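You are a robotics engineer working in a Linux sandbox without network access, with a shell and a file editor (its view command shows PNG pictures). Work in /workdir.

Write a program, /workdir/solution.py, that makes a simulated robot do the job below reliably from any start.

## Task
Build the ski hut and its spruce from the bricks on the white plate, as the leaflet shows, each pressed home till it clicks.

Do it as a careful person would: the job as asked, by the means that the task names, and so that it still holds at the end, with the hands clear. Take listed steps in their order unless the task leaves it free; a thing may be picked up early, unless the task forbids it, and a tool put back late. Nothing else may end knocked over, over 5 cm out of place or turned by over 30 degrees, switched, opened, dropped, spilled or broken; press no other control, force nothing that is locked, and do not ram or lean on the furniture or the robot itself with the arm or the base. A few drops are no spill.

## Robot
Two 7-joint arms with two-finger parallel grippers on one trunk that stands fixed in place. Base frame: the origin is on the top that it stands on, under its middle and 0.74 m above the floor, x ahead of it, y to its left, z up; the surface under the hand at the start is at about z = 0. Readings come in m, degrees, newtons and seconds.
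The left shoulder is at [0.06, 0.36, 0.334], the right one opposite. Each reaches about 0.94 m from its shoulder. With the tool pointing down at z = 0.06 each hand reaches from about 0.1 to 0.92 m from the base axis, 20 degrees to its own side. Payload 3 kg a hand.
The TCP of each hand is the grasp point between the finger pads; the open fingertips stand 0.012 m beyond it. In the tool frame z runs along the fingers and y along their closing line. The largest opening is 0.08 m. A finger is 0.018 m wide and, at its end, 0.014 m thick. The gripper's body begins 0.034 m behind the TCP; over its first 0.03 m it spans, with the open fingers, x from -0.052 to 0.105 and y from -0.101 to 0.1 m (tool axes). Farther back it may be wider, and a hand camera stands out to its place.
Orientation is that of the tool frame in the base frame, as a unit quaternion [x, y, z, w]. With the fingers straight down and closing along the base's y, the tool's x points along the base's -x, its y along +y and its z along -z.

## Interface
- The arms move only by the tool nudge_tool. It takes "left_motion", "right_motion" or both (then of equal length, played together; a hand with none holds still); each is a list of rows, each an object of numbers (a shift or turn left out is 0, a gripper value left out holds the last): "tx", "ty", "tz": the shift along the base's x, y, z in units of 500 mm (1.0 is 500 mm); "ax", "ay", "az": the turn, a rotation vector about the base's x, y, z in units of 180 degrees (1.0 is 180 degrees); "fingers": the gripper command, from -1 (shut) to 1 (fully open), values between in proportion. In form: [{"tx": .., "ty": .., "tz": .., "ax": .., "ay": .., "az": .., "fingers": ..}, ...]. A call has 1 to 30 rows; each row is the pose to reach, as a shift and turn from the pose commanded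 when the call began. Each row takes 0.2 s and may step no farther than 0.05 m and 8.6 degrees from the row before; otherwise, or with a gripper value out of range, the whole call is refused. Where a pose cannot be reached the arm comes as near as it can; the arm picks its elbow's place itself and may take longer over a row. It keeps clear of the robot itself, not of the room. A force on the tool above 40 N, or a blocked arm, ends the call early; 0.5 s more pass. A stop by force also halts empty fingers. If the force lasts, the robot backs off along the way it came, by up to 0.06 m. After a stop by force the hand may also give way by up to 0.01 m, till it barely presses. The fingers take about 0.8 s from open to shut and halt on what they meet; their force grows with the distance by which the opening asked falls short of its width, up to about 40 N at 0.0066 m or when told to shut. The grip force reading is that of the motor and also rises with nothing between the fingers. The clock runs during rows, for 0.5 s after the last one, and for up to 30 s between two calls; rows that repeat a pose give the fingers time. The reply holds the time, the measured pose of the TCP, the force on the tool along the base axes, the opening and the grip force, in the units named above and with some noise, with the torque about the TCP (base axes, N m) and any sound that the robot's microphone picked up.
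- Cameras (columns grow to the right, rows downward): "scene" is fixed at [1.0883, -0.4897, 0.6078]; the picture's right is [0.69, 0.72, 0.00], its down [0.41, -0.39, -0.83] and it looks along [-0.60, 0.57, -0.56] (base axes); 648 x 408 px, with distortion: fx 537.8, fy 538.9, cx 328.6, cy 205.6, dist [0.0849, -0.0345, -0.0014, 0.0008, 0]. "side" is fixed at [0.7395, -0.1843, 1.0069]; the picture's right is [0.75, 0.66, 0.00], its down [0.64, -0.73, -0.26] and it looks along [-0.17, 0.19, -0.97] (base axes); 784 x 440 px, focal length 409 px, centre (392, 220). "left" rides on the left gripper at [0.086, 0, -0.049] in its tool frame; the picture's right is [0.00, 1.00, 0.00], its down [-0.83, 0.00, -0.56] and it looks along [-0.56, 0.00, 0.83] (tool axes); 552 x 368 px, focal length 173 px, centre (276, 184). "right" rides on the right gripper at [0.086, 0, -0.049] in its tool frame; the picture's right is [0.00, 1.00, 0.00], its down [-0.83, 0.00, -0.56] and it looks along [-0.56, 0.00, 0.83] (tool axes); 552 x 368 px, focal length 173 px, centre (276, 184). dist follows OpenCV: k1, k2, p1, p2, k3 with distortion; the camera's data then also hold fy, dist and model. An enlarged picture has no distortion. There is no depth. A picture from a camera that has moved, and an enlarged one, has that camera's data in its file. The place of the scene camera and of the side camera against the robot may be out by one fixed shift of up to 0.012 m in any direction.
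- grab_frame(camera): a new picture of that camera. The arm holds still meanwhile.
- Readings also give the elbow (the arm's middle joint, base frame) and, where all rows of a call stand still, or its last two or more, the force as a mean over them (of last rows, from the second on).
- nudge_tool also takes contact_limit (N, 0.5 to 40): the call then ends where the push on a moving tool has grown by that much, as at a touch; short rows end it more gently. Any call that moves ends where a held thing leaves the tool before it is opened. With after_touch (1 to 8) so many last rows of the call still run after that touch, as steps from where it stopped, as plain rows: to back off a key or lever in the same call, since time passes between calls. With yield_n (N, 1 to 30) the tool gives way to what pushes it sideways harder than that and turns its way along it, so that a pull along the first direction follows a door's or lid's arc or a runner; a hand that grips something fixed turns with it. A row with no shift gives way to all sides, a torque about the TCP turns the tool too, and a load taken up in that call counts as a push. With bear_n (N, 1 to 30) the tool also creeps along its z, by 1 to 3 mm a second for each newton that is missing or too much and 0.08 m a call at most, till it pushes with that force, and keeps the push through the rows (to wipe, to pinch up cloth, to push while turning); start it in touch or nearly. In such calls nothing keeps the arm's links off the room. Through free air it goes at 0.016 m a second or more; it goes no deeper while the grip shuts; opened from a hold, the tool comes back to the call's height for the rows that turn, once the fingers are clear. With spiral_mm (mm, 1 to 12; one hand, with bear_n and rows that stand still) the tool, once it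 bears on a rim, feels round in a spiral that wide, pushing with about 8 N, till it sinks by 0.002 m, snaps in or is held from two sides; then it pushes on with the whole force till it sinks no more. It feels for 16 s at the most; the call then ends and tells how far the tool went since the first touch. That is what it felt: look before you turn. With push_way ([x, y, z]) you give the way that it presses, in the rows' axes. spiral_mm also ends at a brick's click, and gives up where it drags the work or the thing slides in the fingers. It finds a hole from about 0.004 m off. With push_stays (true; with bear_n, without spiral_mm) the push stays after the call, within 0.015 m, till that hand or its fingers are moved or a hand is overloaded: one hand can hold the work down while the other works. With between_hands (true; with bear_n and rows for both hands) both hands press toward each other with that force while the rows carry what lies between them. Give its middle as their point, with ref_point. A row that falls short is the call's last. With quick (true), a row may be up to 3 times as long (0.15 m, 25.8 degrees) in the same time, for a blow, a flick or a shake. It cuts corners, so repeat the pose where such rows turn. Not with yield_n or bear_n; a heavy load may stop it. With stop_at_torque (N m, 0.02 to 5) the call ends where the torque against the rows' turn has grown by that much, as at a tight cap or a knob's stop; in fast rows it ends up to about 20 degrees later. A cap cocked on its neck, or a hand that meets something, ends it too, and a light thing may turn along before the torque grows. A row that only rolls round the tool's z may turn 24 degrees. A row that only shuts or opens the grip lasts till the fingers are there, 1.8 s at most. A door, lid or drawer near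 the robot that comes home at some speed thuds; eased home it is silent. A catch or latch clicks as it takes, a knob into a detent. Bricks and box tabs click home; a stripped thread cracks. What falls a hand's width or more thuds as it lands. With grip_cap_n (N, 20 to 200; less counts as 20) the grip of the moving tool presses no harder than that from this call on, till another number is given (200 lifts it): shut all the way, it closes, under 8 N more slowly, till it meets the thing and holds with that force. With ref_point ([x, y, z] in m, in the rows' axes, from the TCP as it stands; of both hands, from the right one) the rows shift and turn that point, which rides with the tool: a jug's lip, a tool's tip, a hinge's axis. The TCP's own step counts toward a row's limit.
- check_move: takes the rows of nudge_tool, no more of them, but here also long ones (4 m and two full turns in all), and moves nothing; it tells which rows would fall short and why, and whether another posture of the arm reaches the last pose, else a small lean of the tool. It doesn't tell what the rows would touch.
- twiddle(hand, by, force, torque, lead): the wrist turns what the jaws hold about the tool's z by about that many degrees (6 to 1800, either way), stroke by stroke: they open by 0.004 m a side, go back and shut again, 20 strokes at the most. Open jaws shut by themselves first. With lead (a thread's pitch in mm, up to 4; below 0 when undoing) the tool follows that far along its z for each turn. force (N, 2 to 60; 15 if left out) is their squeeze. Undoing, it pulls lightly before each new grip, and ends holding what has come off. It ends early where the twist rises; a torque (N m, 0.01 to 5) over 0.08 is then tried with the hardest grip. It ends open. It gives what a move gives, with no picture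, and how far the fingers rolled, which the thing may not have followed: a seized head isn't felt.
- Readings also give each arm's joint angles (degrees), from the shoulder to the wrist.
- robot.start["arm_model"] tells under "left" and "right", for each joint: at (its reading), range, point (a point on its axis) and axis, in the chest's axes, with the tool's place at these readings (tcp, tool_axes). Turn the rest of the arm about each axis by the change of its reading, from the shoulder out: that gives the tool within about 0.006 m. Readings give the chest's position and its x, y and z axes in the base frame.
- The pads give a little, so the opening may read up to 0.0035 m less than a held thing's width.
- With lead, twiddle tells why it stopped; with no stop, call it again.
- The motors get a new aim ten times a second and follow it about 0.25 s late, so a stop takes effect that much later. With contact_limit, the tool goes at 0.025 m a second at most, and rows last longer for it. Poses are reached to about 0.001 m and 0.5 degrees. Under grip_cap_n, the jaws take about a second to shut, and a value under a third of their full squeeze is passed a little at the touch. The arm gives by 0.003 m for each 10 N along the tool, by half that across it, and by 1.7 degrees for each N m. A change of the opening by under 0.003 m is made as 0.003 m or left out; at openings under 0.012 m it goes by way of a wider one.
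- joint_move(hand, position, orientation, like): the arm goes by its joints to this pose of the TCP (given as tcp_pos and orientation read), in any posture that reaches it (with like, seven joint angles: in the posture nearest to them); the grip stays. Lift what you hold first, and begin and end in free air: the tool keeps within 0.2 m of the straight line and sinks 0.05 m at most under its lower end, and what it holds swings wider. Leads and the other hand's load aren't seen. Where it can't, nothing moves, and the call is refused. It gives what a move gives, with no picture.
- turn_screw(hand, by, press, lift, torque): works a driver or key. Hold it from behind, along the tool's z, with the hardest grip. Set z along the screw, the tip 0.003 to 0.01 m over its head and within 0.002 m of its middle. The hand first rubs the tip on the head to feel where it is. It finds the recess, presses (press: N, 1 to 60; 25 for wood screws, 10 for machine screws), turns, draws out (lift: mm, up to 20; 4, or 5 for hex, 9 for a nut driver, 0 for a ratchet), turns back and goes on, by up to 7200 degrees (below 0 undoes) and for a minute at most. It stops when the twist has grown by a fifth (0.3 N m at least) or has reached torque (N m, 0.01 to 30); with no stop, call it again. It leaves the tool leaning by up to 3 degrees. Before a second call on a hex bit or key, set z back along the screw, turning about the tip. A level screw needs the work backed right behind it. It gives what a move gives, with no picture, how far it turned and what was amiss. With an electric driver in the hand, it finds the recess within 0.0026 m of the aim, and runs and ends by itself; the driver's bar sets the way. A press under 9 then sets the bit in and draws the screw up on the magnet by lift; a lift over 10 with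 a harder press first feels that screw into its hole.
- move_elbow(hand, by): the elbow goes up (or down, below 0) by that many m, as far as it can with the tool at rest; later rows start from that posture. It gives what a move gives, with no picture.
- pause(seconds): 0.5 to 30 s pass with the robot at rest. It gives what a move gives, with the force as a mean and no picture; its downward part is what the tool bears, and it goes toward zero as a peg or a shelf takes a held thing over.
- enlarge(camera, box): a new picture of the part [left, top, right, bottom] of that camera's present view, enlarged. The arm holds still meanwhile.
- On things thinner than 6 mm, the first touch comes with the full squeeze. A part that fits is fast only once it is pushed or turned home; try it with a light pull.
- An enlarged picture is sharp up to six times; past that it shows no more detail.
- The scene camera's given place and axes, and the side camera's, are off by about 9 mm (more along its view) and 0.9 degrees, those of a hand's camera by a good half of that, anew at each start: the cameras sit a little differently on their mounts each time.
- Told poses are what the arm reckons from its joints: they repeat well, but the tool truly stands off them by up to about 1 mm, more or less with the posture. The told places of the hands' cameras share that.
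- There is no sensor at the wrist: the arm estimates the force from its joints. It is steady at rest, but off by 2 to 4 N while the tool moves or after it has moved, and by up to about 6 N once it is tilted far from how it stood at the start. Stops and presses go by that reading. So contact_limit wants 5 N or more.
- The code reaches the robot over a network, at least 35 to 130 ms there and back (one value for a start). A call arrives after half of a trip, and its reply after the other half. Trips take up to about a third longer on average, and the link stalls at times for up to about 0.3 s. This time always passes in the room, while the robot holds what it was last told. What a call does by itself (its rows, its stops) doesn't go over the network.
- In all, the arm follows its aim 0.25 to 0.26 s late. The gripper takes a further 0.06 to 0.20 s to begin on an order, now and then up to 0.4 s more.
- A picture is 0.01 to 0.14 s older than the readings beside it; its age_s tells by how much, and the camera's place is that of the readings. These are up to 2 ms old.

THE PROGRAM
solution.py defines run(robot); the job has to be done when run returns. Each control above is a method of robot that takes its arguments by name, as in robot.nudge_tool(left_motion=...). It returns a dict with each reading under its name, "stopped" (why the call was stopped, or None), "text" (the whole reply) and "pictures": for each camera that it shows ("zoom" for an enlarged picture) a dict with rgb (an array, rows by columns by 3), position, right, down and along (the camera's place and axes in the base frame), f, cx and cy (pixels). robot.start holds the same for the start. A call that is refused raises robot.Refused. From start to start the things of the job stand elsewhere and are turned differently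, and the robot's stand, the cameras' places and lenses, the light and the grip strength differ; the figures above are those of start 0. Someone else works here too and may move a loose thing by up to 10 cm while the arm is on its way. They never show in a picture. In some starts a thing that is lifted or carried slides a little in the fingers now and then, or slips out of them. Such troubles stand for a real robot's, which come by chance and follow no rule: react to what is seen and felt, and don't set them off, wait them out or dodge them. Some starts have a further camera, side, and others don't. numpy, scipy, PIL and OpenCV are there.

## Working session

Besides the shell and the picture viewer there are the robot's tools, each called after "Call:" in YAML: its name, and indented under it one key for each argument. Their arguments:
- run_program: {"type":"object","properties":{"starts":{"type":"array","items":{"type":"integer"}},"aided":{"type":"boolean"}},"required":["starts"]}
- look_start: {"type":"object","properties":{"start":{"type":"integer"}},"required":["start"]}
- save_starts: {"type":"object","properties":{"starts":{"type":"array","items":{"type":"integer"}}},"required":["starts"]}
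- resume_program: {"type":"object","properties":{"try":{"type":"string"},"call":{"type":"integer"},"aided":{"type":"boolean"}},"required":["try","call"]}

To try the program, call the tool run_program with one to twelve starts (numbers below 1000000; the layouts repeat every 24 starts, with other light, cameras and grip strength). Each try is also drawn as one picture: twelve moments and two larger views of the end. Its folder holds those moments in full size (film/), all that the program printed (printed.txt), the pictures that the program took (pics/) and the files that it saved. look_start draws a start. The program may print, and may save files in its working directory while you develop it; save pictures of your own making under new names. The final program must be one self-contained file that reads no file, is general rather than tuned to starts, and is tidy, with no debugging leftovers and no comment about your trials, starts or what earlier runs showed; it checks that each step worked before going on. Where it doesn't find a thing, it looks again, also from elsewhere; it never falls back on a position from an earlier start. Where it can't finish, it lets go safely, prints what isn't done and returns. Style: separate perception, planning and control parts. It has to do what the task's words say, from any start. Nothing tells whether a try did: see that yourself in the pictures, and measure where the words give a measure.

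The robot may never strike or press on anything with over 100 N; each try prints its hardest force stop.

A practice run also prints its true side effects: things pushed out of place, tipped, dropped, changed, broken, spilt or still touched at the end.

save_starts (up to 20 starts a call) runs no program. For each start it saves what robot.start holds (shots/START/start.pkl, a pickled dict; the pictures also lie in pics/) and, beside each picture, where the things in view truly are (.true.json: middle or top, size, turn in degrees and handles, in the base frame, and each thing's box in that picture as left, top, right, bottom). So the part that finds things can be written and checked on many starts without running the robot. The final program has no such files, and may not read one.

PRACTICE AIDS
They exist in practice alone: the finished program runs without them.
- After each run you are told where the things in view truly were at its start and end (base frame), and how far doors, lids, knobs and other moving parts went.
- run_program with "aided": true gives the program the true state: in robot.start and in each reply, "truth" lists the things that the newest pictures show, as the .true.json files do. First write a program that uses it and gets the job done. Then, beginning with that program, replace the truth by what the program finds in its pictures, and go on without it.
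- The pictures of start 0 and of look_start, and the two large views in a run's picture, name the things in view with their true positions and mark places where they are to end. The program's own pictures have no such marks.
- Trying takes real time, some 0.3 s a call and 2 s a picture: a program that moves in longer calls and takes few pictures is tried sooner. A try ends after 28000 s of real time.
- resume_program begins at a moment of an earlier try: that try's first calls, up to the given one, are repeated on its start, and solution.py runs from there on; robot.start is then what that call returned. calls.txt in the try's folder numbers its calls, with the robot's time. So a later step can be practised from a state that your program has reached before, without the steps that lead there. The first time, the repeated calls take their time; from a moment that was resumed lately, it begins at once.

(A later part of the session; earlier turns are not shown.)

```bash
cd /workdir && cat src/f_site.py src/g_arm.py src/h_job.py
```

```text
# ======================================================================================
# What is known about the site
# ======================================================================================

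class Site:
    """The robot's picture of its table: the plate, the bricks on and off it, and what stands around."""

    def __init__(self, chains):
        self.chains = chains
        self.fixtures = fixtures(chains.values())
        self.furniture = []
        self.plate = None
        self.plate_in_doubt = False
        self.built = []         # the seats that are filled, in the plate's frame
        self.loose = []
        self.ground = []        # points where bricks were seen lying: the table is sound between them
        self.working = None     # the arm that is out over the table; the other one is parked

    def rest_pose(self, side):
        shoulder = self.chains[side].shoulder
        return tool_pose((0.40, shoulder[1] + math.copysign(0.12, shoulder[1]), 0.42), 0)

    def model(self):
        """The plate with what is built on it, in the plate's frame."""
        return [PLATE, *self.built]

    def assembly(self):
        return [] if self.plate is None else [brick.moved(self.plate) for brick in self.model()]

    def safe_height(self):
        """The height at which a hand with a brick passes over all that is built, wherever that stands."""
        return max(brick.skin[:, 2].max() for brick in [*self.model(), *self.loose]) + 0.036

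    def surplus(self, brick):
        """By how many the known loose bricks of this kind outnumber its open seats."""
        return sum(brick.like(other) for other in self.loose) - sum(brick.like(seat) for seat in self.open_seats())

    def open_seats(self):
        return [seat for seat in SEATS if seat not in self.built]

    def missing(self):
        """The open seats of a kind of which too few loose bricks are known."""
        return [seat for seat in self.open_seats() if self.surplus(seat) < 0]

    def within_reach(self, point):
        return any(math.dist(point[:2], chain.shoulder[:2]) < 0.95 for chain in self.chains.values())

    def note(self, brick):
        """Enters a brick that was just seen, if any, in place of those that were thought to lie there."""
        if brick:
            self.loose = [other for other in self.loose if brick.depth_of(other.skin).max() < 3 * MM
                          and math.dist(brick.middle, other.middle) > 8 * MM] + [brick]
            self.ground.append(brick.middle[:2])

    def touches_assembly(self, brick):
        """Whether a fallen brick lies on the assembly or leans on it."""
        return not brick.stands and min(other.bulk.distance(brick.skin).min() for other in self.assembly()) < 3 * MM

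    def is_over(self, brick, seat):
        """Whether the brick rests on the studs of this seat so that it can be drawn into line and pressed home."""
        offsets = [invert(self.plate @ seat.pose) @ frame for frame in brick.shape.alike(brick.pose)]
        return brick.like(seat) and any(sideways(seat.shape, offset) < 6 * MM and lean_of(offset) < 7 * DEG
                                        and offset[2, 3] < 3 * STUD_HEIGHT for offset in offsets)

    def surroundings(self, without=None):
        """For each arm, what it has to keep clear of while the other one is parked."""
        bricks = self.assembly() + [brick for brick in self.loose if brick is not without]
        around = {}
        for side, other in itertools.permutations(self.chains):
            chain, rest = self.chains[other], self.rest_pose(other)
            hand = apply(rest, [(0, -0.06, -0.06), (0, 0.06, -0.06), (0.07, 0, -0.06), (0, 0, -0.02)])
            balls = np.vstack([chain.balls(chain.solve(rest)[0])[0], hand]), np.append(chain.ball_radius, [0.06] * 4)
            axes = np.array([c.shoulder[:2] for c in self.chains.values()])
            around[side] = Surroundings(self.chains[side], self.fixtures + self.furniture, (*balls, axes), bricks)
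        return around

    def on_ground(self, spots):
        """Which of the points lie where the table is known to be."""
        hull = cv2.convexHull(np.float32(self.ground))
        return np.array([cv2.pointPolygonTest(hull, (float(x), float(y)), True) > -1 * MM for x, y, _ in spots], bool)

    def clearance(self, points, without=None):
        """How far the points are from the nearest brick, and from the nearest big block."""
        bricks = [brick.bulk for brick in self.assembly() + self.loose if brick is not without]
        return [np.min([block.distance(points) for block in blocks], 0) for blocks in (bricks, self.fixtures + self.furniture)]

    def free_spots(self, without=None):
        """Places on the table, as (x, y), with room to set a brick down."""
        spots = grid(*[np.arange(low, high, 0.03) for low, high in zip(np.min(self.ground, 0), np.max(self.ground, 0))], [0.01])
        return spots[self.on_ground(spots) & (np.minimum(*self.clearance(spots, without)) > 0.055), :2]

    def awkwardness(self, spots, without=None):
        """How hard a brick would be to grip at each (x, y): for want of room, or for lying too near or far."""
        to_bricks, to_blocks = self.clearance(np.insert(spots, 2, 0.012, axis=1), without)
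        spans = np.array([np.linalg.norm(spots - chain.shoulder[:2], axis=1) for chain in self.chains.values()])
        strain = np.abs(spans - 0.54).min(0) - 0.16
        return np.maximum([(0.055 - to_bricks) / 0.03, (0.1 - to_bricks) / 0.2, (0.15 - to_blocks) / 0.07, strain / 0.08], 0).sum(0)

    def slide_ends(self, brick):
        """The poses to which a brick can be slid in a straight line, the handiest first."""
        skin, ends = surface_points([brick.bulk], 0.011), []
        least = min(4 * MM, np.min(self.clearance(skin, brick)) - 0.5 * MM)
        for angle in np.arange(0, 360, 15) * DEG:
            shifts = np.outer(np.arange(1, 4 if self.touches_assembly(brick) else 19) * 0.01, (math.cos(angle), math.sin(angle), 0))
            spots = brick.middle + shifts
            free = self.on_ground(spots) & (np.min(self.clearance(skin + shifts[:, None], brick), (0, 2)) > least)
            ends += [(cost + 2 * np.linalg.norm(shift), shifted(brick.pose, shift))
                     for cost, shift, ok in zip(self.awkwardness(spots[:, :2], brick), shifts, np.cumprod(free)) if ok][2::2]
        return [end for _, end in sorted(ends, key=lambda entry: entry[0])]


# ======================================================================================
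# Control: one arm, its fingers and its camera
# ======================================================================================

WRIGGLE = 3.5 * DEG         # a twist to and fro that lets a brick slide on the studs while the plate stays


class Hindered(Exception):
    """A step didn't come out as planned."""


class Barred(Hindered):
    """The robot can't take an arm along the way that was planned."""


class Link:
    """The line to the robot; it keeps the newest readings and counts the clicks that are heard."""

    def __init__(self, robot):
        self.robot, self.reading, self.clicks = robot, robot.start, 0

    def call(self, control, **arguments):
        try:
            reply = getattr(self.robot, control)(**arguments)
        except self.robot.Refused as refusal:
            raise Hindered(f"{control} was refused: {refusal}") from refusal
        if "left_tcp_pos" in reply:
            self.reading = reply
        self.clicks += any(line.startswith("heard") and "click" in line for line in reply["text"].splitlines())
        return reply


class Arm:
    MOST_ROWS = 20

    def __init__(self, link, side):
        self.link, self.side = link, side
        self.chain = Chain(link.reading["arm_model"][side], chest_pose(link.reading))
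        self.lens = link.reading["pictures"][side]
        self.mount = invert(self.tool) @ camera_pose(self.lens)
        self.correction = np.eye(4)         # from the camera's pose as told to its true one

    def read(self, name):
        return np.array(self.link.reading[f"{self.side}_{name}"], float)

    @property
    def tool(self):
        return pose(self.read("tcp_pos"), Rotation.from_quat(self.read("orientation")).as_rotvec())

    @property
    def opening(self):
        return float(self.read("opening"))

    # ---- motion

    def _motion(self, steps, opening=None):
        rows = [dict(zip(("tx", "ty", "tz", "ax", "ay", "az"), np.append(np.divide(shift, 0.5), np.divide(turn, math.pi)).tolist()))
                for shift, turn in steps]
        if opening is not None:
            rows[0]["fingers"] = float(np.clip(2 * opening / WIDEST - 1, -1, 1))
        return {f"{self.side}_motion": rows}

    def _steps(self, poses):
        start = self.tool
        return [(p[:3, 3] - start[:3, 3], rotvec_of(p @ invert(start))) for p in poses]

    def send(self, steps, opening=None, **options):
        """Plays rows of (shift, rotation vector), each counted from the pose commanded so far."""
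        return self.link.call("nudge_tool", **self._motion(steps, opening), **options)

    def within_reach(self, poses, opening):
        """The first poses, up to a little before any that the robot says it would fall short of."""
        text = self.link.call("check_move", **self._motion(self._steps(poses), opening))["text"]
        short = re.search(r"fall short: row (\d+)", text)
        return poses[:max(0, int(short[1]) - 3)] if short else poses

    def follow(self, poses, opening=None, **options):
        """Moves through the poses; raises Hindered if the arm is stopped or can't get there."""
        elbow_up = False
        while poses:
            poses = [p for a, b in zip([self.tool, *poses], poses) for p in glide(a, b)] or poses[-1:]
            part = self.within_reach(poses[:self.MOST_ROWS], opening)
            if not part:
                if elbow_up:
                    raise Barred(f"the {self.side} arm can't go on along its way")
                self.raise_elbow()
                elbow_up = True
                continue
            reply = self.send(self._steps(part), opening, **options)
            if reply["stopped"]:
                raise Hindered(f"the {self.side} arm was stopped: {reply['stopped']}")
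            distance, angle = gap(self.tool, part[-1])
            if distance > 6 * MM or angle > 3 * DEG:
                raise Hindered(f"the {self.side} arm fell short by {distance / MM:.0f} mm")
            poses, elbow_up = poses[len(part):], False

    def go(self, target, opening=None, **options):
        self.follow(glide(self.tool, target), opening, **options)

    def settle(self, target, offset, share):
        """Makes that share of a small move, by way of a pose `offset` from its end so that the joints come unstuck."""
        step = invert(self.tool) @ target
        target = self.tool @ pose(share * step[:3, 3], share * rotvec_of(step))
        via = shifted(target, offset) @ flat_pose(0, 0, 0.6 * DEG)
        self.send(self._steps([*glide(self.tool, via), via, target]))

    def press(self, free, limit, drag=None, ease=True):
        """Pushes straight down, `free` of the way through air, till a click is heard or the force reaches `limit`.

        Once in touch, the tool wriggles aside and round by `drag` (x, y, angle). With `ease` the push is taken off at the end.
        """
        start, idle, clicks = self.tool, self.read("wrist_force")[2], self.link.clicks
        course, ordered, step = start, np.zeros((2, 3)), free + 2 * MM

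        def beyond(frame):
            return np.array([self.tool[:3, 3] - frame[:3, 3], rotvec_of(self.tool @ invert(frame))])

        while self.link.clicks == clicks and self.read("wrist_force")[2] - idle < limit and -ordered[0, 2] < free + 0.024:
            move = -beyond(course)
            move[0, 2] = -step
            rows = [move / 2, move]
            if drag is not None and self.read("wrist_force")[2] - idle > 2.5:
                move, twist = np.array([(*drag[:2], 0), (0, 0, drag[2])]), np.array([(0, 0, 0), (0, 0, WRIGGLE)])
                rows = [move * (k + 1) / 24 + twist * (-1) ** (k // 2) * min(1, (23 - k) // 2 / 4) for k in range(24)]
                course, drag = shifted(start, move[0]) @ flat_pose(0, 0, -drag[2]), None
            if self.send(rows)["stopped"]:
                return
            ordered, step = ordered + move, 2 * MM
        if ease:
            self.send([beyond(start) - ordered])

    def set_fingers(self, opening):
        self.send([((0, 0, 0), (0, 0, 0))], opening)

    def raise_elbow(self):
        """Brings the elbow back over the arm's plane, where the planner expects it."""
        if abs(self.read("joint angles")[2]) > 8:
            self.link.call("move_elbow", hand=self.side, by=0.2)

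    # ---- camera

    def _view(self, picture):
        blocks = finger_blocks(self.opening) + HAND_BLOCKS[:1]
        return View.of(picture, self.correction, [block.moved(self.tool) for block in blocks])

    def look(self):
        return self._view(self.link.call("grab_frame", camera=self.side)["pictures"][self.side])

    def look_at(self, point, radius):
        """An enlarged view of what lies within `radius` of the point."""
        size = np.array(self.lens["rgb"].shape[1::-1])
        wide = View(self.lens["rgb"], self.tool @ self.mount @ self.correction, self.lens["f"], size / 2)
        pixels = wide.project(point + radius * np.vstack([np.eye(3), -np.eye(3)]) * (1, 1, 0.5))
        half = size / 2 * np.clip((np.ptp(pixels, axis=0) / size).max(), 1 / 6, 1)
        middle = np.clip((pixels.min(0) + pixels.max(0)) / 2, half, size - half)
        box = np.rint([*(middle - half), *(middle + half)]).astype(int).tolist()
        return self._view(self.link.call("enlarge", camera=self.side, box=box)["pictures"]["zoom"])


# ======================================================================================
# Control: looking over the site
# ======================================================================================

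LOOKOUT_HEIGHT = 0.38
LOOKOUTS = [(0.62, 0.06, -25), (0.25, 0.10, -90)]          # x, y and heading of the left hand; the right one mirrors them
MORE_LOOKOUTS = [(0.30, 0.22, 0), (0.66, 0.22, 40), (0.42, -0.12, -60), (0.50, 0.0, -150)]


class Crew:
    """The two arms at their site: one moves at a time, along planned routes."""

    def __init__(self, robot):
        self.link = Link(robot)
        self.arms = {side: Arm(self.link, side) for side in ("left", "right")}
        self.site = Site({side: arm.chain for side, arm in self.arms.items()})

    def get_ready(self):
        for side, arm in self.arms.items():
            arm.go(raised(arm.tool, self.site.rest_pose(side)[2, 3] - arm.tool[2, 3]), WIDEST)
            arm.go(self.site.rest_pose(side))

    def park(self):
        side = self.site.working
        if side:
            self.travel(self.arms[side], self.site.rest_pose(side))
            self.site.working = None

    def use(self, side):
        if self.site.working != side:
            self.park()
            self.site.working = side
        return self.arms[side]

    def travel(self, arm, target, opening=None, load=None):
        """Takes the hand to the target; where the robot balks at one route, goes on by another."""
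        around = self.site.surroundings()[arm.side]
        for passed_over in range(6):
            routes = around.routes(arm.tool, target, opening or arm.opening, load, self.site.safe_height())
            legs = next(itertools.islice(routes, passed_over, None), None)
            if legs is None:
                break
            with contextlib.suppress(Barred):
                for leg in legs:
                    arm.follow(leg, opening)
                    arm.raise_elbow()
                return
        raise Hindered(f"the {arm.side} arm has no clear way")


class Surveyor:
    """Fills in the site from the hand cameras."""

    def __init__(self, crew):
        self.crew, self.site = crew, crew.site
        self.sightings = {side: [] for side in crew.arms}

    def tour(self, lookouts, sides=None):
        """Brings a hand to each of the lookouts that it can reach, and yields its arm there."""
        for side in sides or sorted(self.crew.arms, key=lambda side: side != self.site.working):
            sense = 1 if side == "left" else -1
            for x, y, heading in lookouts:
                arm = self.crew.use(side)
                try:
                    self.crew.travel(arm, tool_pose((x, sense * y, LOOKOUT_HEIGHT), sense * heading * DEG, 20 * DEG), WIDEST)
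                except Hindered as trouble:
                    print(f"A lookout is passed over: {trouble}.")
                    continue
                yield arm

    def survey(self):
        """Finds the furniture and the plate, calibrates the cameras and then finds the bricks."""
        views = []
        for arm in self.tour(LOOKOUTS):
            views.append((arm, arm.look()))
            self.sight_plate(arm, views[-1][1])
        self.map_room([view for _, view in views])
        for arm in self.tour(MORE_LOOKOUTS) if self.site.plate is None else ():
            if self.sight_plate(arm, arm.look()):
                break
        if self.site.plate is None:
            raise Hindered("the white plate isn't found")
        for side in sorted(self.crew.arms, key=lambda side: side != self.site.working):
            self.calibrate_camera(self.crew.use(side))
            for arm in self.tour(LOOKOUTS, [side]):
                self.scan(arm)
        for arm, view in views:
            view.camera = view.camera @ arm.correction
        self.map_room([view for _, view in views])
        if self.site.missing():
            self.review()

    def map_room(self, views):
        foot = find_leaflet(views)
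        leaflet = leaflet_blocks(foot)
        self.site.furniture = leaflet + find_bins(views, leaflet + self.site.fixtures)
        self.site.ground += list(apply(foot, [(-0.2, 0, 0), (0.2, 0, 0)])[:, :2])
        self.site.ground += [chain.shoulder[:2] for chain in self.site.chains.values()]

    def sight_plate(self, arm, view):
        """Looks for the bare plate from afar and notes the sighting for the camera's calibration."""
        for guess in TableMap(view, self.site.fixtures).plate_guesses()[:3]:
            close = arm.look_at(guess[:3, 3], 0.1)
            fit = locate_bare_plate(close, guess, 6 * DEG)
            if fit:
                self.note_plate(arm, close, fit)
                return True
        return False

    def note_plate(self, arm, view, fit):
        known = fit.pose if self.site.plate is None else self.site.plate
        frame = min(BASE.alike(fit.pose), key=lambda frame: gap(frame, known)[1])
        self.sightings[arm.side].append((view.camera @ invert(arm.correction), invert(view.camera) @ frame))
        self.site.plate = flat_pose(*frame[:2, 3], yaw_of(frame))

    def calibration_poses(self, arm):
        """Four poses close over the plate, with the hand turned as differently as it can be."""
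        around, options = self.site.surroundings()[arm.side], []
        outward = self.site.plate[:3, 3] - arm.chain.shoulder
        outward[2] = 0
        spot = self.site.plate[:3, 3] - unit(outward) * max(0, np.linalg.norm(outward) - 0.74)
        for turn in range(12):
            for height in (0.09, 0.14, 0.2):
                tool = tool_pose(spot + (0, 0, height), turn * 30 * DEG)
                tool = tool @ pose((0, 0.03 * (-1) ** turn, 0))
                if around.allows([tool], WIDEST, spare=0.015):
                    options.append((arm.chain.solve(tool)[0][0, 6], tool))
                    break
        options.sort(key=lambda option: option[0])
        return [options[k][1] for k in np.unique(np.linspace(0.5, len(options) - 1, 4).astype(int))] if options else []

    def sight_plate_closely(self, arm):
        """Sights the plate from each calibration pose; gives the misfit of the calibration that follows."""
        sightings, count = self.sightings[arm.side], 0
        for tool in self.calibration_poses(arm):
            try:
                self.crew.travel(arm, tool, WIDEST)
            except Hindered as trouble:
                print(f"A look at the plate is left out: {trouble}.")
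                continue
            if sightings:
                arm.correction, self.site.plate, _ = calibrate(sightings, self.site.plate)
            view = arm.look_at(self.site.plate[:3, 3], 0.085)
            fit = locate_bare_plate(view, self.site.plate, 2 * DEG)
            if fit:
                self.note_plate(arm, view, fit)
                count += 1
        if count < 2:
            return math.inf
        arm.correction, self.site.plate, misfit = calibrate(sightings, self.site.plate)
        return misfit

    def calibrate_camera(self, arm):
        """Measures how the camera sits on its mount; begins anew if the sightings don't agree."""
        for tolerance in (0.5 * MM, 0.7 * MM, 1.2 * MM, 2 * MM):
            if self.sight_plate_closely(arm) < tolerance:
                return
            self.sightings[arm.side].clear()
            arm.correction = np.eye(4)
            for _ in self.tour(LOOKOUTS + MORE_LOOKOUTS, [arm.side]):
                if self.sight_plate(arm, arm.look()):
                    break
        raise Hindered(f"the {arm.side} camera can't be calibrated on the plate")

    def track_plate(self, arm):
        """Finds the plate with what is built on it, also if it was pushed away; gives a close view of it, or None."""
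        site, wide = self.site, arm.look()
        if not wide.shows(site.plate[:3, 3], border=25):
            return None
        view = arm.look_at(site.plate[:3, 3], 0.11)
        fit = locate(view, site.model(), levelled(site.plate), 6 * MM, 2 * DEG)
        if not is_sound(view, site.model(), fit):
            guesses = TableMap(wide, site.fixtures + site.furniture).assembly_guesses(site.model(), site.plate)[:4]
            view = arm.look_at(guesses[0][:3, 3], 0.11)
            fit = max((locate(view, site.model(), guess, 0.018, 7 * DEG) for guess in guesses), key=lambda fit: fit.quality)
            if not is_sound(view, site.model(), fit):
                return None
        frames = [fit.pose] if site.built else BASE.alike(fit.pose)
        site.plate = levelled(min(frames, key=lambda frame: gap(frame, site.plate)[1]))
        site.plate_in_doubt = False
        return view

    def review(self):
        """Looks the site over again, from as many places as it takes to find the plate and all the bricks."""
        site = self.site
        for arm in itertools.chain(self.look_over(site.working), self.tour(LOOKOUTS), self.tour(MORE_LOOKOUTS)):
            close = self.track_plate(arm)
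            self.scan(arm)
            if site.missing():
                self.scan(arm, fallen=True)
            if site.missing() and close:
                spots = itertools.islice(odd_spots(close, site.assembly(), site.assembly() + site.loose), 4)
                site.note(recognise(close, list(spots), site.missing(), site.assembly(), site.loose))
            if not site.plate_in_doubt and not site.missing():
                return
        if site.plate_in_doubt:
            raise Hindered("the white plate isn't found")

    def look_over(self, side):
        """Lifts the working hand to where it sees far around, and yields its arm there."""
        if side:
            arm = self.crew.arms[side]
            around = self.site.surroundings()[side]
            for height in (0.3, 0.22, 0.15):
                if around.allows(glide(arm.tool, raised(arm.tool, height - arm.tool[2, 3])), WIDEST):
                    with contextlib.suppress(Barred):
                        arm.go(raised(arm.tool, height - arm.tool[2, 3]), WIDEST)
                    yield arm
                    break

    def scan(self, arm, near=None, fallen=False):
        """Brings the list of loose bricks up to date with what this hand's camera sees, with `fallen` also those not upright."""
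        site = self.site
        table = TableMap(arm.look(), site.fixtures + site.furniture + site.assembly())
        site.loose = [brick for brick in site.loose if not table.is_bare(brick)]
        table.explain([brick for brick in site.loose if site.surplus(brick) <= 0])
        for spot in itertools.islice(filter(site.within_reach, table.spots()), 10 if fallen else 40):
            if site.missing() or near is not None and math.dist(spot[:2], near[:2]) < 0.08:
                view = arm.look_at(spot, 0.065)
                brick = (recognise(view, [spot], site.missing(), site.assembly(), site.loose) if fallen
                         else identify(view, spot, site.assembly()))
                site.note(brick)
                table.explain([brick] if brick else [])
```

```bash
cd /workdir && cat src/i_build.py src/j_run.py; cat t_right.py; cat dev_log.py exp_tail.py
```

```text
# ======================================================================================
# Control: handling one brick
# ======================================================================================

PRESS_LIMIT = 35.0          # newtons
SLIDE_FORCE = 7.5           # newtons
SUNK, HOME = 3.3 * MM, 1.4 * MM     # how high over its seat a brick is seen that has begun to take in the studs, and one that is down
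EMPTY = 0.02                # fingers that are shut further than this hold no brick


def clear_side(seat, built):
    """The diagonal, in the plate's frame, that leads from the seat away from any bricks beside it."""
    middle, way = apply(seat.pose, (0, 0, 0.5 * PLATE_HEIGHT)), np.array([1.0, 1.0, 0.0])
    for axis in (0, 1):
        beside = middle + np.eye(3)[axis] * (np.abs(seat.pose[axis, :2]) @ seat.shape.half + 2 * MM)
        if any(other.shape.block.moved(other.pose).distance(beside) <= 0 for other in built):
            way[axis] = -1
    return way


class Handler:
    """Picks, sets down and seats bricks with the working arm."""

    def __init__(self, crew, surveyor):
        self.crew, self.site, self.surveyor = crew, crew.site, surveyor
        self.load = None        # the brick in the fingers, in the tool frame
        self.way_out = None     # the pose to draw back to while the hand is down among things
        self.clicked = set()    # the seats at which a click was heard

    @property
    def arm(self):
        return self.crew.arms[self.site.working]

    def held(self):
        if self.arm.opening < EMPTY:
            raise Hindered(f"the {self.load} has slipped out")
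        return self.load.moved(self.arm.tool)

    def let_go(self, slack):
        self.arm.set_fingers(min(WIDEST, self.arm.opening + slack))
        self.load = None

    def draw_back(self):
        way_out, self.way_out = self.way_out, None
        if way_out is not None:
            self.arm.go(way_out)

    def carry_over(self, put):
        """Carries the brick to over its place, high enough to be clear of whatever may stand there now."""
        over = raised(put.entry, max(0, self.site.safe_height() - put.entry[2, 3]))
        self.crew.travel(self.arm, over, load=self.load)

    # ---- on the table

    def find_again(self, brick):
        """Looks at a loose brick from close by and gives it as it lies now."""
        site, view = self.site, self.arm.look_at(brick.middle, 0.06)
        site.loose = [other for other in site.loose if not (other.like(brick) and math.dist(other.middle, brick.middle) < 0.02)]
        seen = identify(view, brick.middle, site.assembly()) if brick.stands else None
        seen = seen or recognise(view, [brick.middle], [brick], site.assembly(), site.loose)
        site.note(seen)
        if not seen or not seen.like(brick):
            raise Hindered(f"the {brick} isn't where it was")
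        return seen

    def reach_for(self, brick, take):
        """Brings the hand half way down to the brick, making sure on the way that it lies as planned."""
        arm, site = self.crew.use(take.side), self.site
        self.crew.travel(arm, take.entry, take.grasp.opening(PICK_SLACK))
        self.surveyor.scan(arm, near=brick.middle)
        brick = self.find_again(brick)
        turns = 72 if brick.shape is ROUND and not brick.stands else None       # then it doesn't matter where its studs are
        frame = min(brick.shape.alike(brick.pose, turns), key=lambda frame: gap(frame, take.frame)[1])
        if np.any(np.greater(gap(frame, take.frame), (0.012, 12 * DEG))):
            raise Hindered(f"the {brick} has been moved")
        take.frame = frame
        if take.judged(site.surroundings(without=brick)).room < -SQUEEZE:
            raise Hindered(f"there is no room round the {brick}")
        self.way_out = take.entry
        arm.go(shifted(take.tool, 0.55 * (take.entry - take.tool)[:3, 3]))
        fit = refine(arm.look_at(brick.middle, 0.05), alone(brick), brick.pose, site.assembly())
        site.loose.remove(brick)
        if fit.quality < PASSABLE or gap(fit.pose, brick.pose)[0] > 2.5 * MM:
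            raise Hindered(f"the {brick} has been moved")

    def pick(self, brick, take):
        self.reach_for(brick, take)
        arm = self.arm
        arm.go(take.tool, contact_limit=9)
        arm.set_fingers(0)
        if arm.opening < EMPTY:
            raise Hindered(f"the fingers have missed the {brick}")
        self.load = Brick(brick.shape, brick.colour, invert(arm.tool) @ take.frame)
        self.load.pose[1, 3] = 0
        self.draw_back()

    def slide(self, brick, take, put):
        """Draws a brick over the table under the ends of the fingers."""
        self.reach_for(brick, take)
        arm, shift = self.arm, (put.frame - take.frame)[:3, 3] * (1, 1, 0)
        arm.set_fingers(take.grasp.width)
        arm.go(take.tool, contact_limit=9)
        arm.press(TOUCH_GAP, SLIDE_FORCE, ease=False)
        start, rows, self.way_out = arm.tool, math.ceil(np.linalg.norm(shift) / (8 * MM)), None
        try:
            arm.follow([shifted(start, shift * (k + 1) / rows) for k in range(rows)])
        finally:
            arm.send([((0, 0, 0.015), (0, 0, 0))], take.grasp.opening(PICK_SLACK))
        arm.go(put.entry)
        self.find_again(Brick(brick.shape, brick.colour, shifted(take.frame, shift)))

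    def lower(self, depth):
        """Goes straight down by `depth` at most; tells whether the brick or the hand has touched before."""
        rows = math.ceil(depth / (6 * MM))
        return bool(self.arm.send([((0, 0, -depth * (k + 1) / rows), (0, 0, 0)) for k in range(rows)], contact_limit=7)["stopped"])

    def set_down(self, put):
        """Leaves the held brick on the table; the hand feels its way down in case something has come to lie there."""
        arm = self.arm
        self.carry_over(put)
        self.way_out = arm.tool
        arm.follow([put.entry, raised(put.tool, 0.012)], contact_limit=9)
        self.lower(0.012)
        brick, self.way_out = self.held(), put.entry
        self.let_go(PICK_SLACK)
        self.draw_back()
        self.find_again(brick)

    # ---- on the plate

    def sight_plate(self, view, screens=()):
        site = self.site
        fit = locate(view, site.model(), levelled(site.plate), 5 * MM, 1.5 * DEG, screens)
        if not is_sound(view, site.model(), fit, screens):
            site.plate_in_doubt = True
            raise Hindered("the plate isn't where it was")
        site.plate = levelled(fit.pose, fit.pose[2, 3])

    def sight(self, seat, radius=0.055):
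        """Measures the held brick and the plate in one picture; gives the brick's pose in its seat's frame."""
        site, arm = self.site, self.arm
        view = arm.look_at((self.held().middle + apply(site.plate, seat.pose[:3, 3])) / 2, radius)
        fit = locate_held(view, arm.tool, self.load, site.assembly())
        if fit.quality < PASSABLE:
            raise Hindered(f"the {self.load} has moved in the fingers")
        self.load.pose = invert(arm.tool) @ fit.pose
        self.sight_plate(view, [self.held()])
        return invert(site.plate @ seat.pose) @ fit.pose

    def aim(self, seat, height, aside=0.0):
        """The tool's pose that has the held brick so high over its seat and so far off its neighbours."""
        shift = clear_side(seat, self.site.built) * aside + (0, 0, height)
        return self.site.plate @ shifted(seat.pose, shift) @ invert(self.load.pose)

    def align(self, seat, height):
        """Corrects and looks till the held brick hangs squarely over its seat; gives its height there."""
        for share, tolerance in ((1, 0.45), (0.5, 0.45), (0.5, 0.5), (0.5, 0.55), (0.5, 0.6), (0.5, 0.7)):
            target = self.aim(seat, height)
            self.arm.settle(target, (self.aim(seat, height + 3 * MM, 1.2 * MM) - target)[:3, 3], share)
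            offset = self.sight(seat)
            if sideways(seat.shape, offset) < tolerance * MM and abs(offset[2, 3] - height) < 1 * MM:
                break
        return offset[2, 3]

    def least_hover(self, seat):
        """How far over its seat the brick, as it is held now, must be let go for the hand to keep clear."""
        around = self.site.surroundings()[self.arm.side]
        for height in (0, *np.arange(STUD_HEIGHT + 2 * MM, BRICK_HEIGHT, 0.5 * MM)):
            if all(around.allows([self.aim(seat, height)], self.arm.opening + wider, spare=0.2 * MM if height else -0.6 * MM)
                   for wider in (0, RELEASE_SLACK)):
                return height
        raise Hindered(f"the {self.load} isn't held so that it can go to its seat")

    def place(self, seat, put):
        """Brings the held brick to its seat and presses it home."""
        arm = self.arm
        self.clicked.discard(seat)
        self.carry_over(put)
        self.sight(seat, 0.06 + 0.6 * gap(arm.tool, put.tool)[0])
        height = self.least_hover(seat) or STUD_HEIGHT + 2 * MM
        arm.go(self.aim(seat, BRICK_HEIGHT + STUD_HEIGHT + 4 * MM, 2 * MM))
        self.way_out = raised(arm.tool, 0.01)
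        arm.go(self.aim(seat, height + 3 * MM, 2 * MM), contact_limit=9)
        pressed = False
        try:
            self.sight(seat)
            hover = self.least_hover(seat)
            hanging = self.align(seat, hover or STUD_HEIGHT + 2 * MM)
            pressed = not hover
            if pressed:
                self.press_held(seat, hanging)
        except Hindered as trouble:
            if not pressed and arm.opening > EMPTY:
                raise
            print(f"The {seat} is left on its seat: {trouble}.")
        self.let_go(RELEASE_SLACK)
        self.way_out = raised(arm.tool, SEAT_RISE)
        self.draw_back()
        self.press_home(seat)

    def press(self, seat, free, limit, drag):
        clicks = self.crew.link.clicks
        self.arm.press(free, limit, drag)
        if self.crew.link.clicks > clicks:
            self.clicked.add(seat)

    def press_held(self, seat, hanging):
        """Presses the held brick down; while it only stands on the studs, lines it up anew and tries again."""
        limit = min(PRESS_LIMIT, 1.25 * self.arm.read("grasp_force"))       # more would push the brick up between the pads
        for attempt in range(2):
            if attempt:
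                hanging = self.align(seat, STUD_HEIGHT + 2 * MM)
            self.press(seat, hanging - STUD_HEIGHT, limit, np.zeros(3) if attempt else None)
            if seat in self.clicked or self.sight(seat)[2, 3] < SUNK:
                return

    def sight_resting(self, seat):
        """Measures a brick that was let go over its seat; gives its pose in the seat's frame."""
        site = self.site
        view = self.arm.look_at(apply(site.plate, seat.middle), 0.06)
        guess = site.plate @ raised(seat.pose, 0.8 * STUD_HEIGHT)
        fit = locate(view, alone(seat), guess, 5 * MM, 6 * DEG, site.assembly(), RESTING, depths=(0, STUD_HEIGHT))
        self.sight_plate(view, [Brick(seat.shape, seat.colour, fit.pose)])
        offset = invert(site.plate @ seat.pose) @ fit.pose
        if fit.quality < PASSABLE or sideways(seat.shape, offset) > 7 * MM:
            raise Hindered(f"the {seat} isn't over its seat")
        return offset

    def press_home(self, seat):
        """Presses on a brick that rests over its seat till it is seen to be down and has clicked, or yields no more."""
        for attempt in range(7):
            offset = self.sight_resting(seat)
            if offset[2, 3] < HOME and (seat in self.clicked or attempt > 3):
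                self.site.built.append(seat)
                return
            self.press_from_above(seat, offset, attempt)
        raise Hindered(f"the {seat} hasn't clicked home")

    def resume(self, brick, seat, put):
        """Goes back to a brick that was left over its seat and presses it home."""
        self.crew.travel(self.crew.use(put.side), put.entry, put.grasp.opening(PICK_SLACK))
        self.site.loose.remove(brick)
        self.press_home(seat)

    def pressing_pose(self, point):
        """A pose of the hand, as upright as the place allows, with the end of the shut fingers on the point."""
        around, heading = self.site.surroundings()[self.arm.side], heading_of(self.arm.tool)
        for tilt, turn in itertools.product(TILTS, np.array([0, 30, -30, 90, -90, 180]) * DEG):
            tool = touching_pose(point, heading + turn, tilt)
            if around.allows([tool, *around.swing(raised(tool, 0.02), self.arm.tool)], 0):
                return tool
        raise Hindered("the hand can't get at the brick to press it")

    def press_from_above(self, seat, offset, attempt):
        """Presses on the brick with the shut fingers, drawing it into line as they touch it."""
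        site, arm, drag = self.site, self.arm, None
        home, spot = site.plate @ seat.pose, seat.shape.studs.mean(0)
        if attempt or sideways(seat.shape, offset) > 0.8 * MM:
            drag = np.append((1.3 + 0.3 * attempt) * (apply(home, spot) - apply(home @ offset, spot))[:2], -yaw_of(offset))
        tool = self.pressing_pose(apply(home @ offset, spot) + (0, 0, STUD_HEIGHT + 2 * MM))
        arm.follow(site.surroundings()[arm.side].swing(arm.tool, raised(tool, 0.014)), 0)
        arm.set_fingers(0)
        self.way_out = raised(tool, 0.025)
        arm.go(tool)
        self.press(seat, 2 * MM, PRESS_LIMIT, drag)
        self.draw_back()
        arm.set_fingers(0.04)


# ======================================================================================
# Control: the job, step by step
# ======================================================================================

MOST_TRIES = 16             # transfers for one brick, those that fail included


class Builder:
    def __init__(self, robot):
        self.crew = Crew(robot)
        self.site, self.surveyor, self.planner = self.crew.site, Surveyor(self.crew), Planner(self.crew.site)
        self.handler = Handler(self.crew, self.surveyor)

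    def build(self):
        self.crew.get_ready()
        self.surveyor.survey()
        self.site.plate = min(BASE.alike(self.site.plate), key=self.planner.trouble_with)
        self.go_on()

    def go_on(self):
        for seats in STEPS.values():
            while any(seat not in self.site.built for seat in seats):
                self.fill_one([seat for seat in seats if seat not in self.site.built])

    def fill_one(self, seats):
        """Gets a brick onto one of these seats, whatever goes wrong on the way."""
        unsure = False
        for _ in range(MOST_TRIES):
            try:
                if unsure:
                    self.recover()
                unsure = False
                if not any(seat in self.site.built for seat in seats):
                    self.advance(seats)
            except Hindered as trouble:
                print(f"Setback: {trouble}.")
                unsure = True
            if not unsure and any(seat in self.site.built for seat in seats):
                self.planner.failures.clear()
                return
        raise Hindered(f"the {seats[0]} can't be brought home")

    def advance(self, seats):
        """Carries out the next transfer."""
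        transfer = self.planner.next_transfer(seats)
        if transfer is None:
            raise Hindered(f"no way is found to bring the {seats[0]} to its place")
        handler, brick, hold = self.handler, transfer.brick, transfer.take or transfer.put
        try:
            if transfer.take is None:
                handler.resume(brick, transfer.seat, hold)
            elif not hold.grasp.grips:
                handler.slide(brick, hold, transfer.put)
            else:
                handler.pick(brick, hold)
                hold = transfer.put
                handler.place(transfer.seat, hold) if transfer.seat else handler.set_down(hold)
        except Hindered:
            self.planner.failures.append(hold)
            raise

    def recover(self):
        """Draws the hand back, frees it and looks the site over again."""
        self.free_hand()
        self.surveyor.review()

    def free_hand(self):
        handler, site = self.handler, self.site
        if site.working is None:
            return
        arm = handler.arm
        if handler.load:
            arm.set_fingers(0)
        if arm.opening < EMPTY:
            handler.load = None
        handler.draw_back()
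        if handler.load:
            put = self.planner.way_to_set_down(arm.side, arm.tool, handler.load)
            if put is None:
                raise Hindered(f"there is no spot to leave the {handler.load}")
            self.planner.failures.append(put)
            handler.set_down(put)

    def leave_load(self):
        """The last resort for a brick that is still held: it is lowered onto what is below and let go."""
        handler = self.handler
        if handler.load:
            handler.way_out = handler.arm.tool
            any(handler.lower(0.1) for _ in range(5))
            handler.let_go(PICK_SLACK)
            handler.draw_back()

    def wind_up(self):
        """Lets go of any brick, takes the hands away and reports what is left undone."""
        for step in (self.free_hand, self.free_hand, self.leave_load, self.crew.park):
            try:
                step()
            except Hindered as trouble:
                print(f"While winding up: {trouble}.")
        undone = ", ".join(map(str, self.site.open_seats()))
        print(f"Not built in: {undone}." if undone else "The hut and the spruce are built.")
        for seat in self.site.built:
            if seat not in self.handler.clicked:
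                print(f"The {seat} is down, but no click was heard.")


def run(robot):
    builder = Builder(robot)
    try:
        builder.build()
    except Hindered as trouble:
        print(f"The job is given up: {trouble}.")
    builder.wind_up()
from t_cases import *
import sys
from t_plan import mksite
for s in SHAPES: print(s.name,np.round(s.centre_of_mass*1e3,1),end='; ')
print()
C=cases();lean=lambda P:round(math.acos(min(1,P[2,2]))/DEG)
for k,c in enumerate(C):
    if k%2!=int(sys.argv[1]): continue
    p=np.array(c['truth'][1])
    if not(c['truth'][3]>5 or p[2]>0.014): continue
    v=c['L'].view(c['views'][-1][1])
    if not v.shows(p,30): continue
    site=mksite(int(c['run'].split('t')[-1]));site.plate=c['plate'];site.built=[SEATS[i] for i in c['built']];site.loose=[b for b in unm(c['loose']) if b.pose[2,3]==0];site.furniture=unm(c['furniture']);site.ground=c['ground']
    kind=Brick(SH[c['kind'][0]],c['kind'][1],np.eye(4));b=recognise(v,[p],[kind],site.assembly(),site.loose)
    if not b or not b.like(kind): print(k,'not seen');continue
    site.note(b);pl=Planner(site);t=time.time();ar=site.surroundings(b)
    T=pl.righting(b,None,ar)
    if T:
        tl=lambda tool:round(math.atan2(-(flat_pose(0,0,-heading_of(tool))@tool)[0,2],-tool[2,2])/DEG)
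        print(k,b,'A'*bool(site.touches_assembly(b)),'lean',lean(b.pose),'->',lean(T.put.frame),'drop %.0f'%(1e3*Brick(b.shape,'',T.put.frame).skin[:,2].min()),'tilts',tl(T.take.tool),tl(T.put.tool),'w %.0f'%(T.take.grasp.width*1e3),'tcp',np.round((T.take.grasp.tool[:3,3]-b.shape.centre_of_mass)*1e3),'cost %.1f'%T.take.grasp.cost,'t %.0f'%(time.time()-t),flush=True)
    else: print(k,b,lean(b.pose),np.round(p,2),'NO PINCH; slide',bool(pl.slide(b,None,ar)),flush=True)
# ---- development logging (not part of the final program)
import pickle,time,traceback
LOG={'views':[],'fits':[],'notes':[]};T0=time.time();CUR={}
def ps(T):
    r=Rotation.from_matrix(T[:3,:3]).as_euler('xyz',degrees=True)
    return '(%.2f %.2f %.2f | %.2f %.2f %.2f)'%(*(T[:3,3]*1000),*r)
def say(*a):
    LOG['notes'].append('%6.1f v%d '%(CUR['link'].reading['time_s'] if 'link' in CUR else 0,len(LOG['views'])-1)+' '.join(str(x) for x in a))
_view0=Arm._view
def _view1(self,picture):
    v=_view0(self,picture);v.index=len(LOG['views']);CUR['link']=self.link
    LOG['views'].append(dict(side=self.side,jpg=cv2.imencode('.jpg',v.rgb,[1,97,cv2.IMWRITE_JPEG_SAMPLING_FACTOR,cv2.IMWRITE_JPEG_SAMPLING_FACTOR_444])[1],camera=v.camera.copy(),told=camera_pose(picture),focal=v.focal,centre=v.centre,tool=self.tool,opening=self.opening,t=self.link.reading['time_s'],truth=self.link.reading.get('truth')))
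    return v
Arm._view=_view1
def mdl(m): return [(b.shape.name,b.colour,b.pose.copy()) if isinstance(b,Brick) else ('box',b.half,b.pose) for b in m]
_locate0=locate
def locate(view,model,guess,*a,**k):
    f=_locate0(view,model,guess,*a,**k)
    LOG['fits'].append(dict(view=view.index,model=mdl(model),guess=guess.copy(),pose=f.pose.copy(),q=f.quality,screens=mdl(a[2]) if len(a)>2 else []))
    say('locate',model[0],len(model),ps(f.pose),'q %.2f (%.2f %.2f)'%(f.quality,f.share(f.wire.on_stud),f.share(~f.wire.on_stud)));return f
_identify0=identify
def identify(view,spot,*a,**k):
    t=time.process_time();b=_identify0(view,spot,*a,**k);q=0
    LOG['fits'].append(dict(view=view.index,spot=spot.copy(),model=mdl([Brick(b.shape,b.colour,np.eye(4))]) if b else None,pose=b.pose.copy() if b else None,q=q))
    say('identify',np.round(spot[:2],3),b,ps(b.pose) if b else '','cpu %.1f'%(time.process_time()-t));return b
_cal0=calibrate
def calibrate(s,p):
    r=_cal0(s,p);say('calibrate',len(s),ps(r[0]),ps(r[1]),'misfit %.2f'%(r[2]*1000));return r
_fl0=find_leaflet
def find_leaflet(v):
    r=_fl0(v);say('leaflet',ps(r));return r
_fb0=find_bins
def find_bins(*a):
    r=_fb0(*a);say('bins',[(ps(b.pose),np.round(b.half,3).tolist()) for b in r]);return r
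_tr0=Crew.travel
def _tr1(self,arm,target,*a,**k):
    CUR['link']=self.link;CUR['site']=self.site
    try: return _tr0(self,arm,target,*a,**k)
    finally: say('travel',arm.side,np.round(target[:3,3],3),round(heading_of(target)/DEG),'q',np.round(arm.read('joint angles')).astype(int).tolist(),'want',np.round(arm.chain.solve(target)[0][0]/DEG).astype(int).tolist())
Crew.travel=_tr1
def finish():
    s=CUR.get('site')
    if s: LOG['site']=dict(plate=s.plate,loose=mdl(s.loose),furniture=mdl(s.furniture),built=[SEATS.index(b) for b in s.built])
    pickle.dump(LOG,open('log.pkl','wb'));open('notes.txt','w').write('\n'.join(LOG['notes'])+'\n')
    print('real %.0f s, cpu %.0f s, %d views'%(time.time()-T0,time.process_time(),len(LOG['views'])))
_lh0=locate_held
def locate_held(view,tool,load,screens):
    t=time.process_time();f=_lh0(view,tool,load,screens)
    LOG['fits'].append(dict(view=view.index,model=mdl(alone(load)),pose=f.pose.copy(),q=f.quality,screens=mdl(screens)))
    say('  held',load,ps(invert(tool)@f.pose),'q %.2f'%f.quality);return f
_sl0=Handler.sight
def _sl1(self,*a):
    o=_sl0(self,*a);say('    off seat',ps(o));return o
Handler.sight=_sl1
_call0=Link.call
def _call1(self,control,**a):
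    CUR['link']=self
    try: r=_call0(self,control,**a)
    finally: CUR['calls']=CUR.get('calls',0)+1
    CUR['text']=r['text']
    heard=[l for l in r['text'].split('\n') if 'heard' in l]
    if r.get('stopped') or heard: say('!!',control,r.get('stopped'),heard)
    if r.get('truth'):
        LOG.setdefault('truth',[]).append((r.get('time_s') or self.reading['time_s'],CUR['calls'],[(t['name'],t.get('centre'),t.get('yaw'),t.get('tilt')) for t in r['truth']]))
    return r
Link.call=_call1
_adv0=Builder.advance
def _adv1(self,seats):
    s=self.site;CUR['site']=s
    LOG.setdefault('states',[]).append(dict(call=CUR.get('calls',0),plate=s.plate.copy(),loose=mdl(s.loose),furniture=mdl(s.furniture),built=[SEATS.index(b) for b in s.built],ground=[np.array(g) for g in s.ground],working=s.working,arms={k:(a.correction.copy(),a.mount.copy()) for k,a in self.crew.arms.items()}))
    say('STATE',len(LOG['states'])-1,'call',CUR.get('calls',0))
    return _adv0(self,seats)
Builder.advance=_adv1
_hi0=Hindered.__init__
def _hi1(self,*a):
    _hi0(self,*a);say('HINDERED',*a)
Hindered.__init__=_hi1
_nt0=Planner.next_transfer
def _nt1(self,seats):
    t=time.process_time();T=_nt0(self,seats)
    if T:
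        if T.take is None: say('PLAN resume',T.brick);return T
        g=T.take.grasp
        if not T.brick.stands: say('STRAY',T.brick,ps(T.brick.pose),'take',ps(T.take.tool),'put',ps(T.put.tool),ps(T.put.frame))
        say('PLAN',T.brick,np.round(T.brick.pose[:2,3],3),T.take.side,'seat %s'%SEATS.index(T.seat) if T.seat else 'relay to %s'%np.round(T.put.frame[:2,3],2),'grasp',ps(g.tool),'hover' if g.hover else '','' if g.grips else 'SLIDE','room %.0f %.0f'%(T.take.room*1e3,T.put.room*1e3),'cpu %.1f'%(time.process_time()-t))
    return T
Planner.next_transfer=_nt1
_sf0=Arm.set_fingers
def _sf1(self,o):
    _sf0(self,o);say('fingers',round(o,4),self.opening,self.read('grasp_force'),ps(self.tool))
Arm.set_fingers=_sf1
_pr0=Arm.press
def _pr1(self,free,limit,drag=None,**k):
    s=self.tool;F=[];send=self.send
    def spy(*a,**k):
        r=send(*a,**k);F.append('%.1f/%.0f'%((self.tool[2,3]-s[2,3])*1e3,self.read('wrist_force')[2]));return r
    self.send=spy
    try: _pr0(self,free,limit,drag,**k)
    finally: del self.send;say('press',None if drag is None else np.round(drag*(1e3,1e3,1/DEG),1),' '.join(F))
Arm.press=_pr1
_lhv0=Handler.least_hover
def _lhv1(self,*a):
    h=_lhv0(self,*a)
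    if h: say('hover %.1f'%(h*1e3))
    return h
Handler.least_hover=_lhv1
_sr0=Handler.sight_resting
def _sr1(self,seat):
    o=_sr0(self,seat);say('rests',seat,ps(o));return o
Handler.sight_resting=_sr1
_wr0=Arm.within_reach
def _wr1(self,poses,opening):
    r=_wr0(self,poses,opening)
    if len(r)<len(poses): say('SHORT',len(r),len(poses),np.round(self.read('joint angles')).astype(int).tolist(),CUR['text'][:200])
    return r
Arm.within_reach=_wr1
_rec0=recognise
def recognise(view,spots,sus,*a):
    t=time.process_time();b=_rec0(view,spots,sus,*a)
    LOG['fits'].append(dict(view=view.index,spot=spots[0].copy() if spots else None,model=mdl(alone(b)) if b else None,pose=b.pose.copy() if b else None,q=0))
    say('recognise',np.round(spots,3).tolist(),b,ps(b.pose)+' lean %.0f e %.0f'%(math.acos(min(1,b.pose[2,2]))/DEG,evidence(view,b)) if b else '','cpu %.1f'%(time.process_time()-t));return b
STATE=None
def run(robot):
    if STATE:
        import base64
        st=pickle.loads(base64.b64decode(STATE));SH={s.name:s for s in (BASE,)+SHAPES}
        unm=lambda m:[Box(p,c) if n=='box' else Brick(SH[n],c,p) for n,c,p in m]
        class R:
            def __getattr__(s,n): return getattr(robot,n)
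        r=R();r.start=dict(robot.start);r.start['pictures']={k:robot.grab_frame(camera=k)['pictures'][k] for k in ('left','right')}
        b=Builder(r);s=b.site;s.plate=st['plate'];s.loose=unm(st['loose']);s.furniture=unm(st['furniture']);s.built=[SEATS[k] for k in st['built']];s.ground=st['ground'];s.working=st['working']
        for k,(c,m) in st['arms'].items(): b.crew.arms[k].correction=c;b.crew.arms[k].mount=m
        CUR['calls']=st['call']+2;CUR['site']=s;job=b.go_on
    else:
        b=Builder(robot);job=b.build
    try: job()
    except Hindered as t: print('GIVEN UP',t)
    except Exception: print(traceback.format_exc()[-500:])
    try: b.wind_up()
    except Exception: print(traceback.format_exc()[-500:])
    finish()
```

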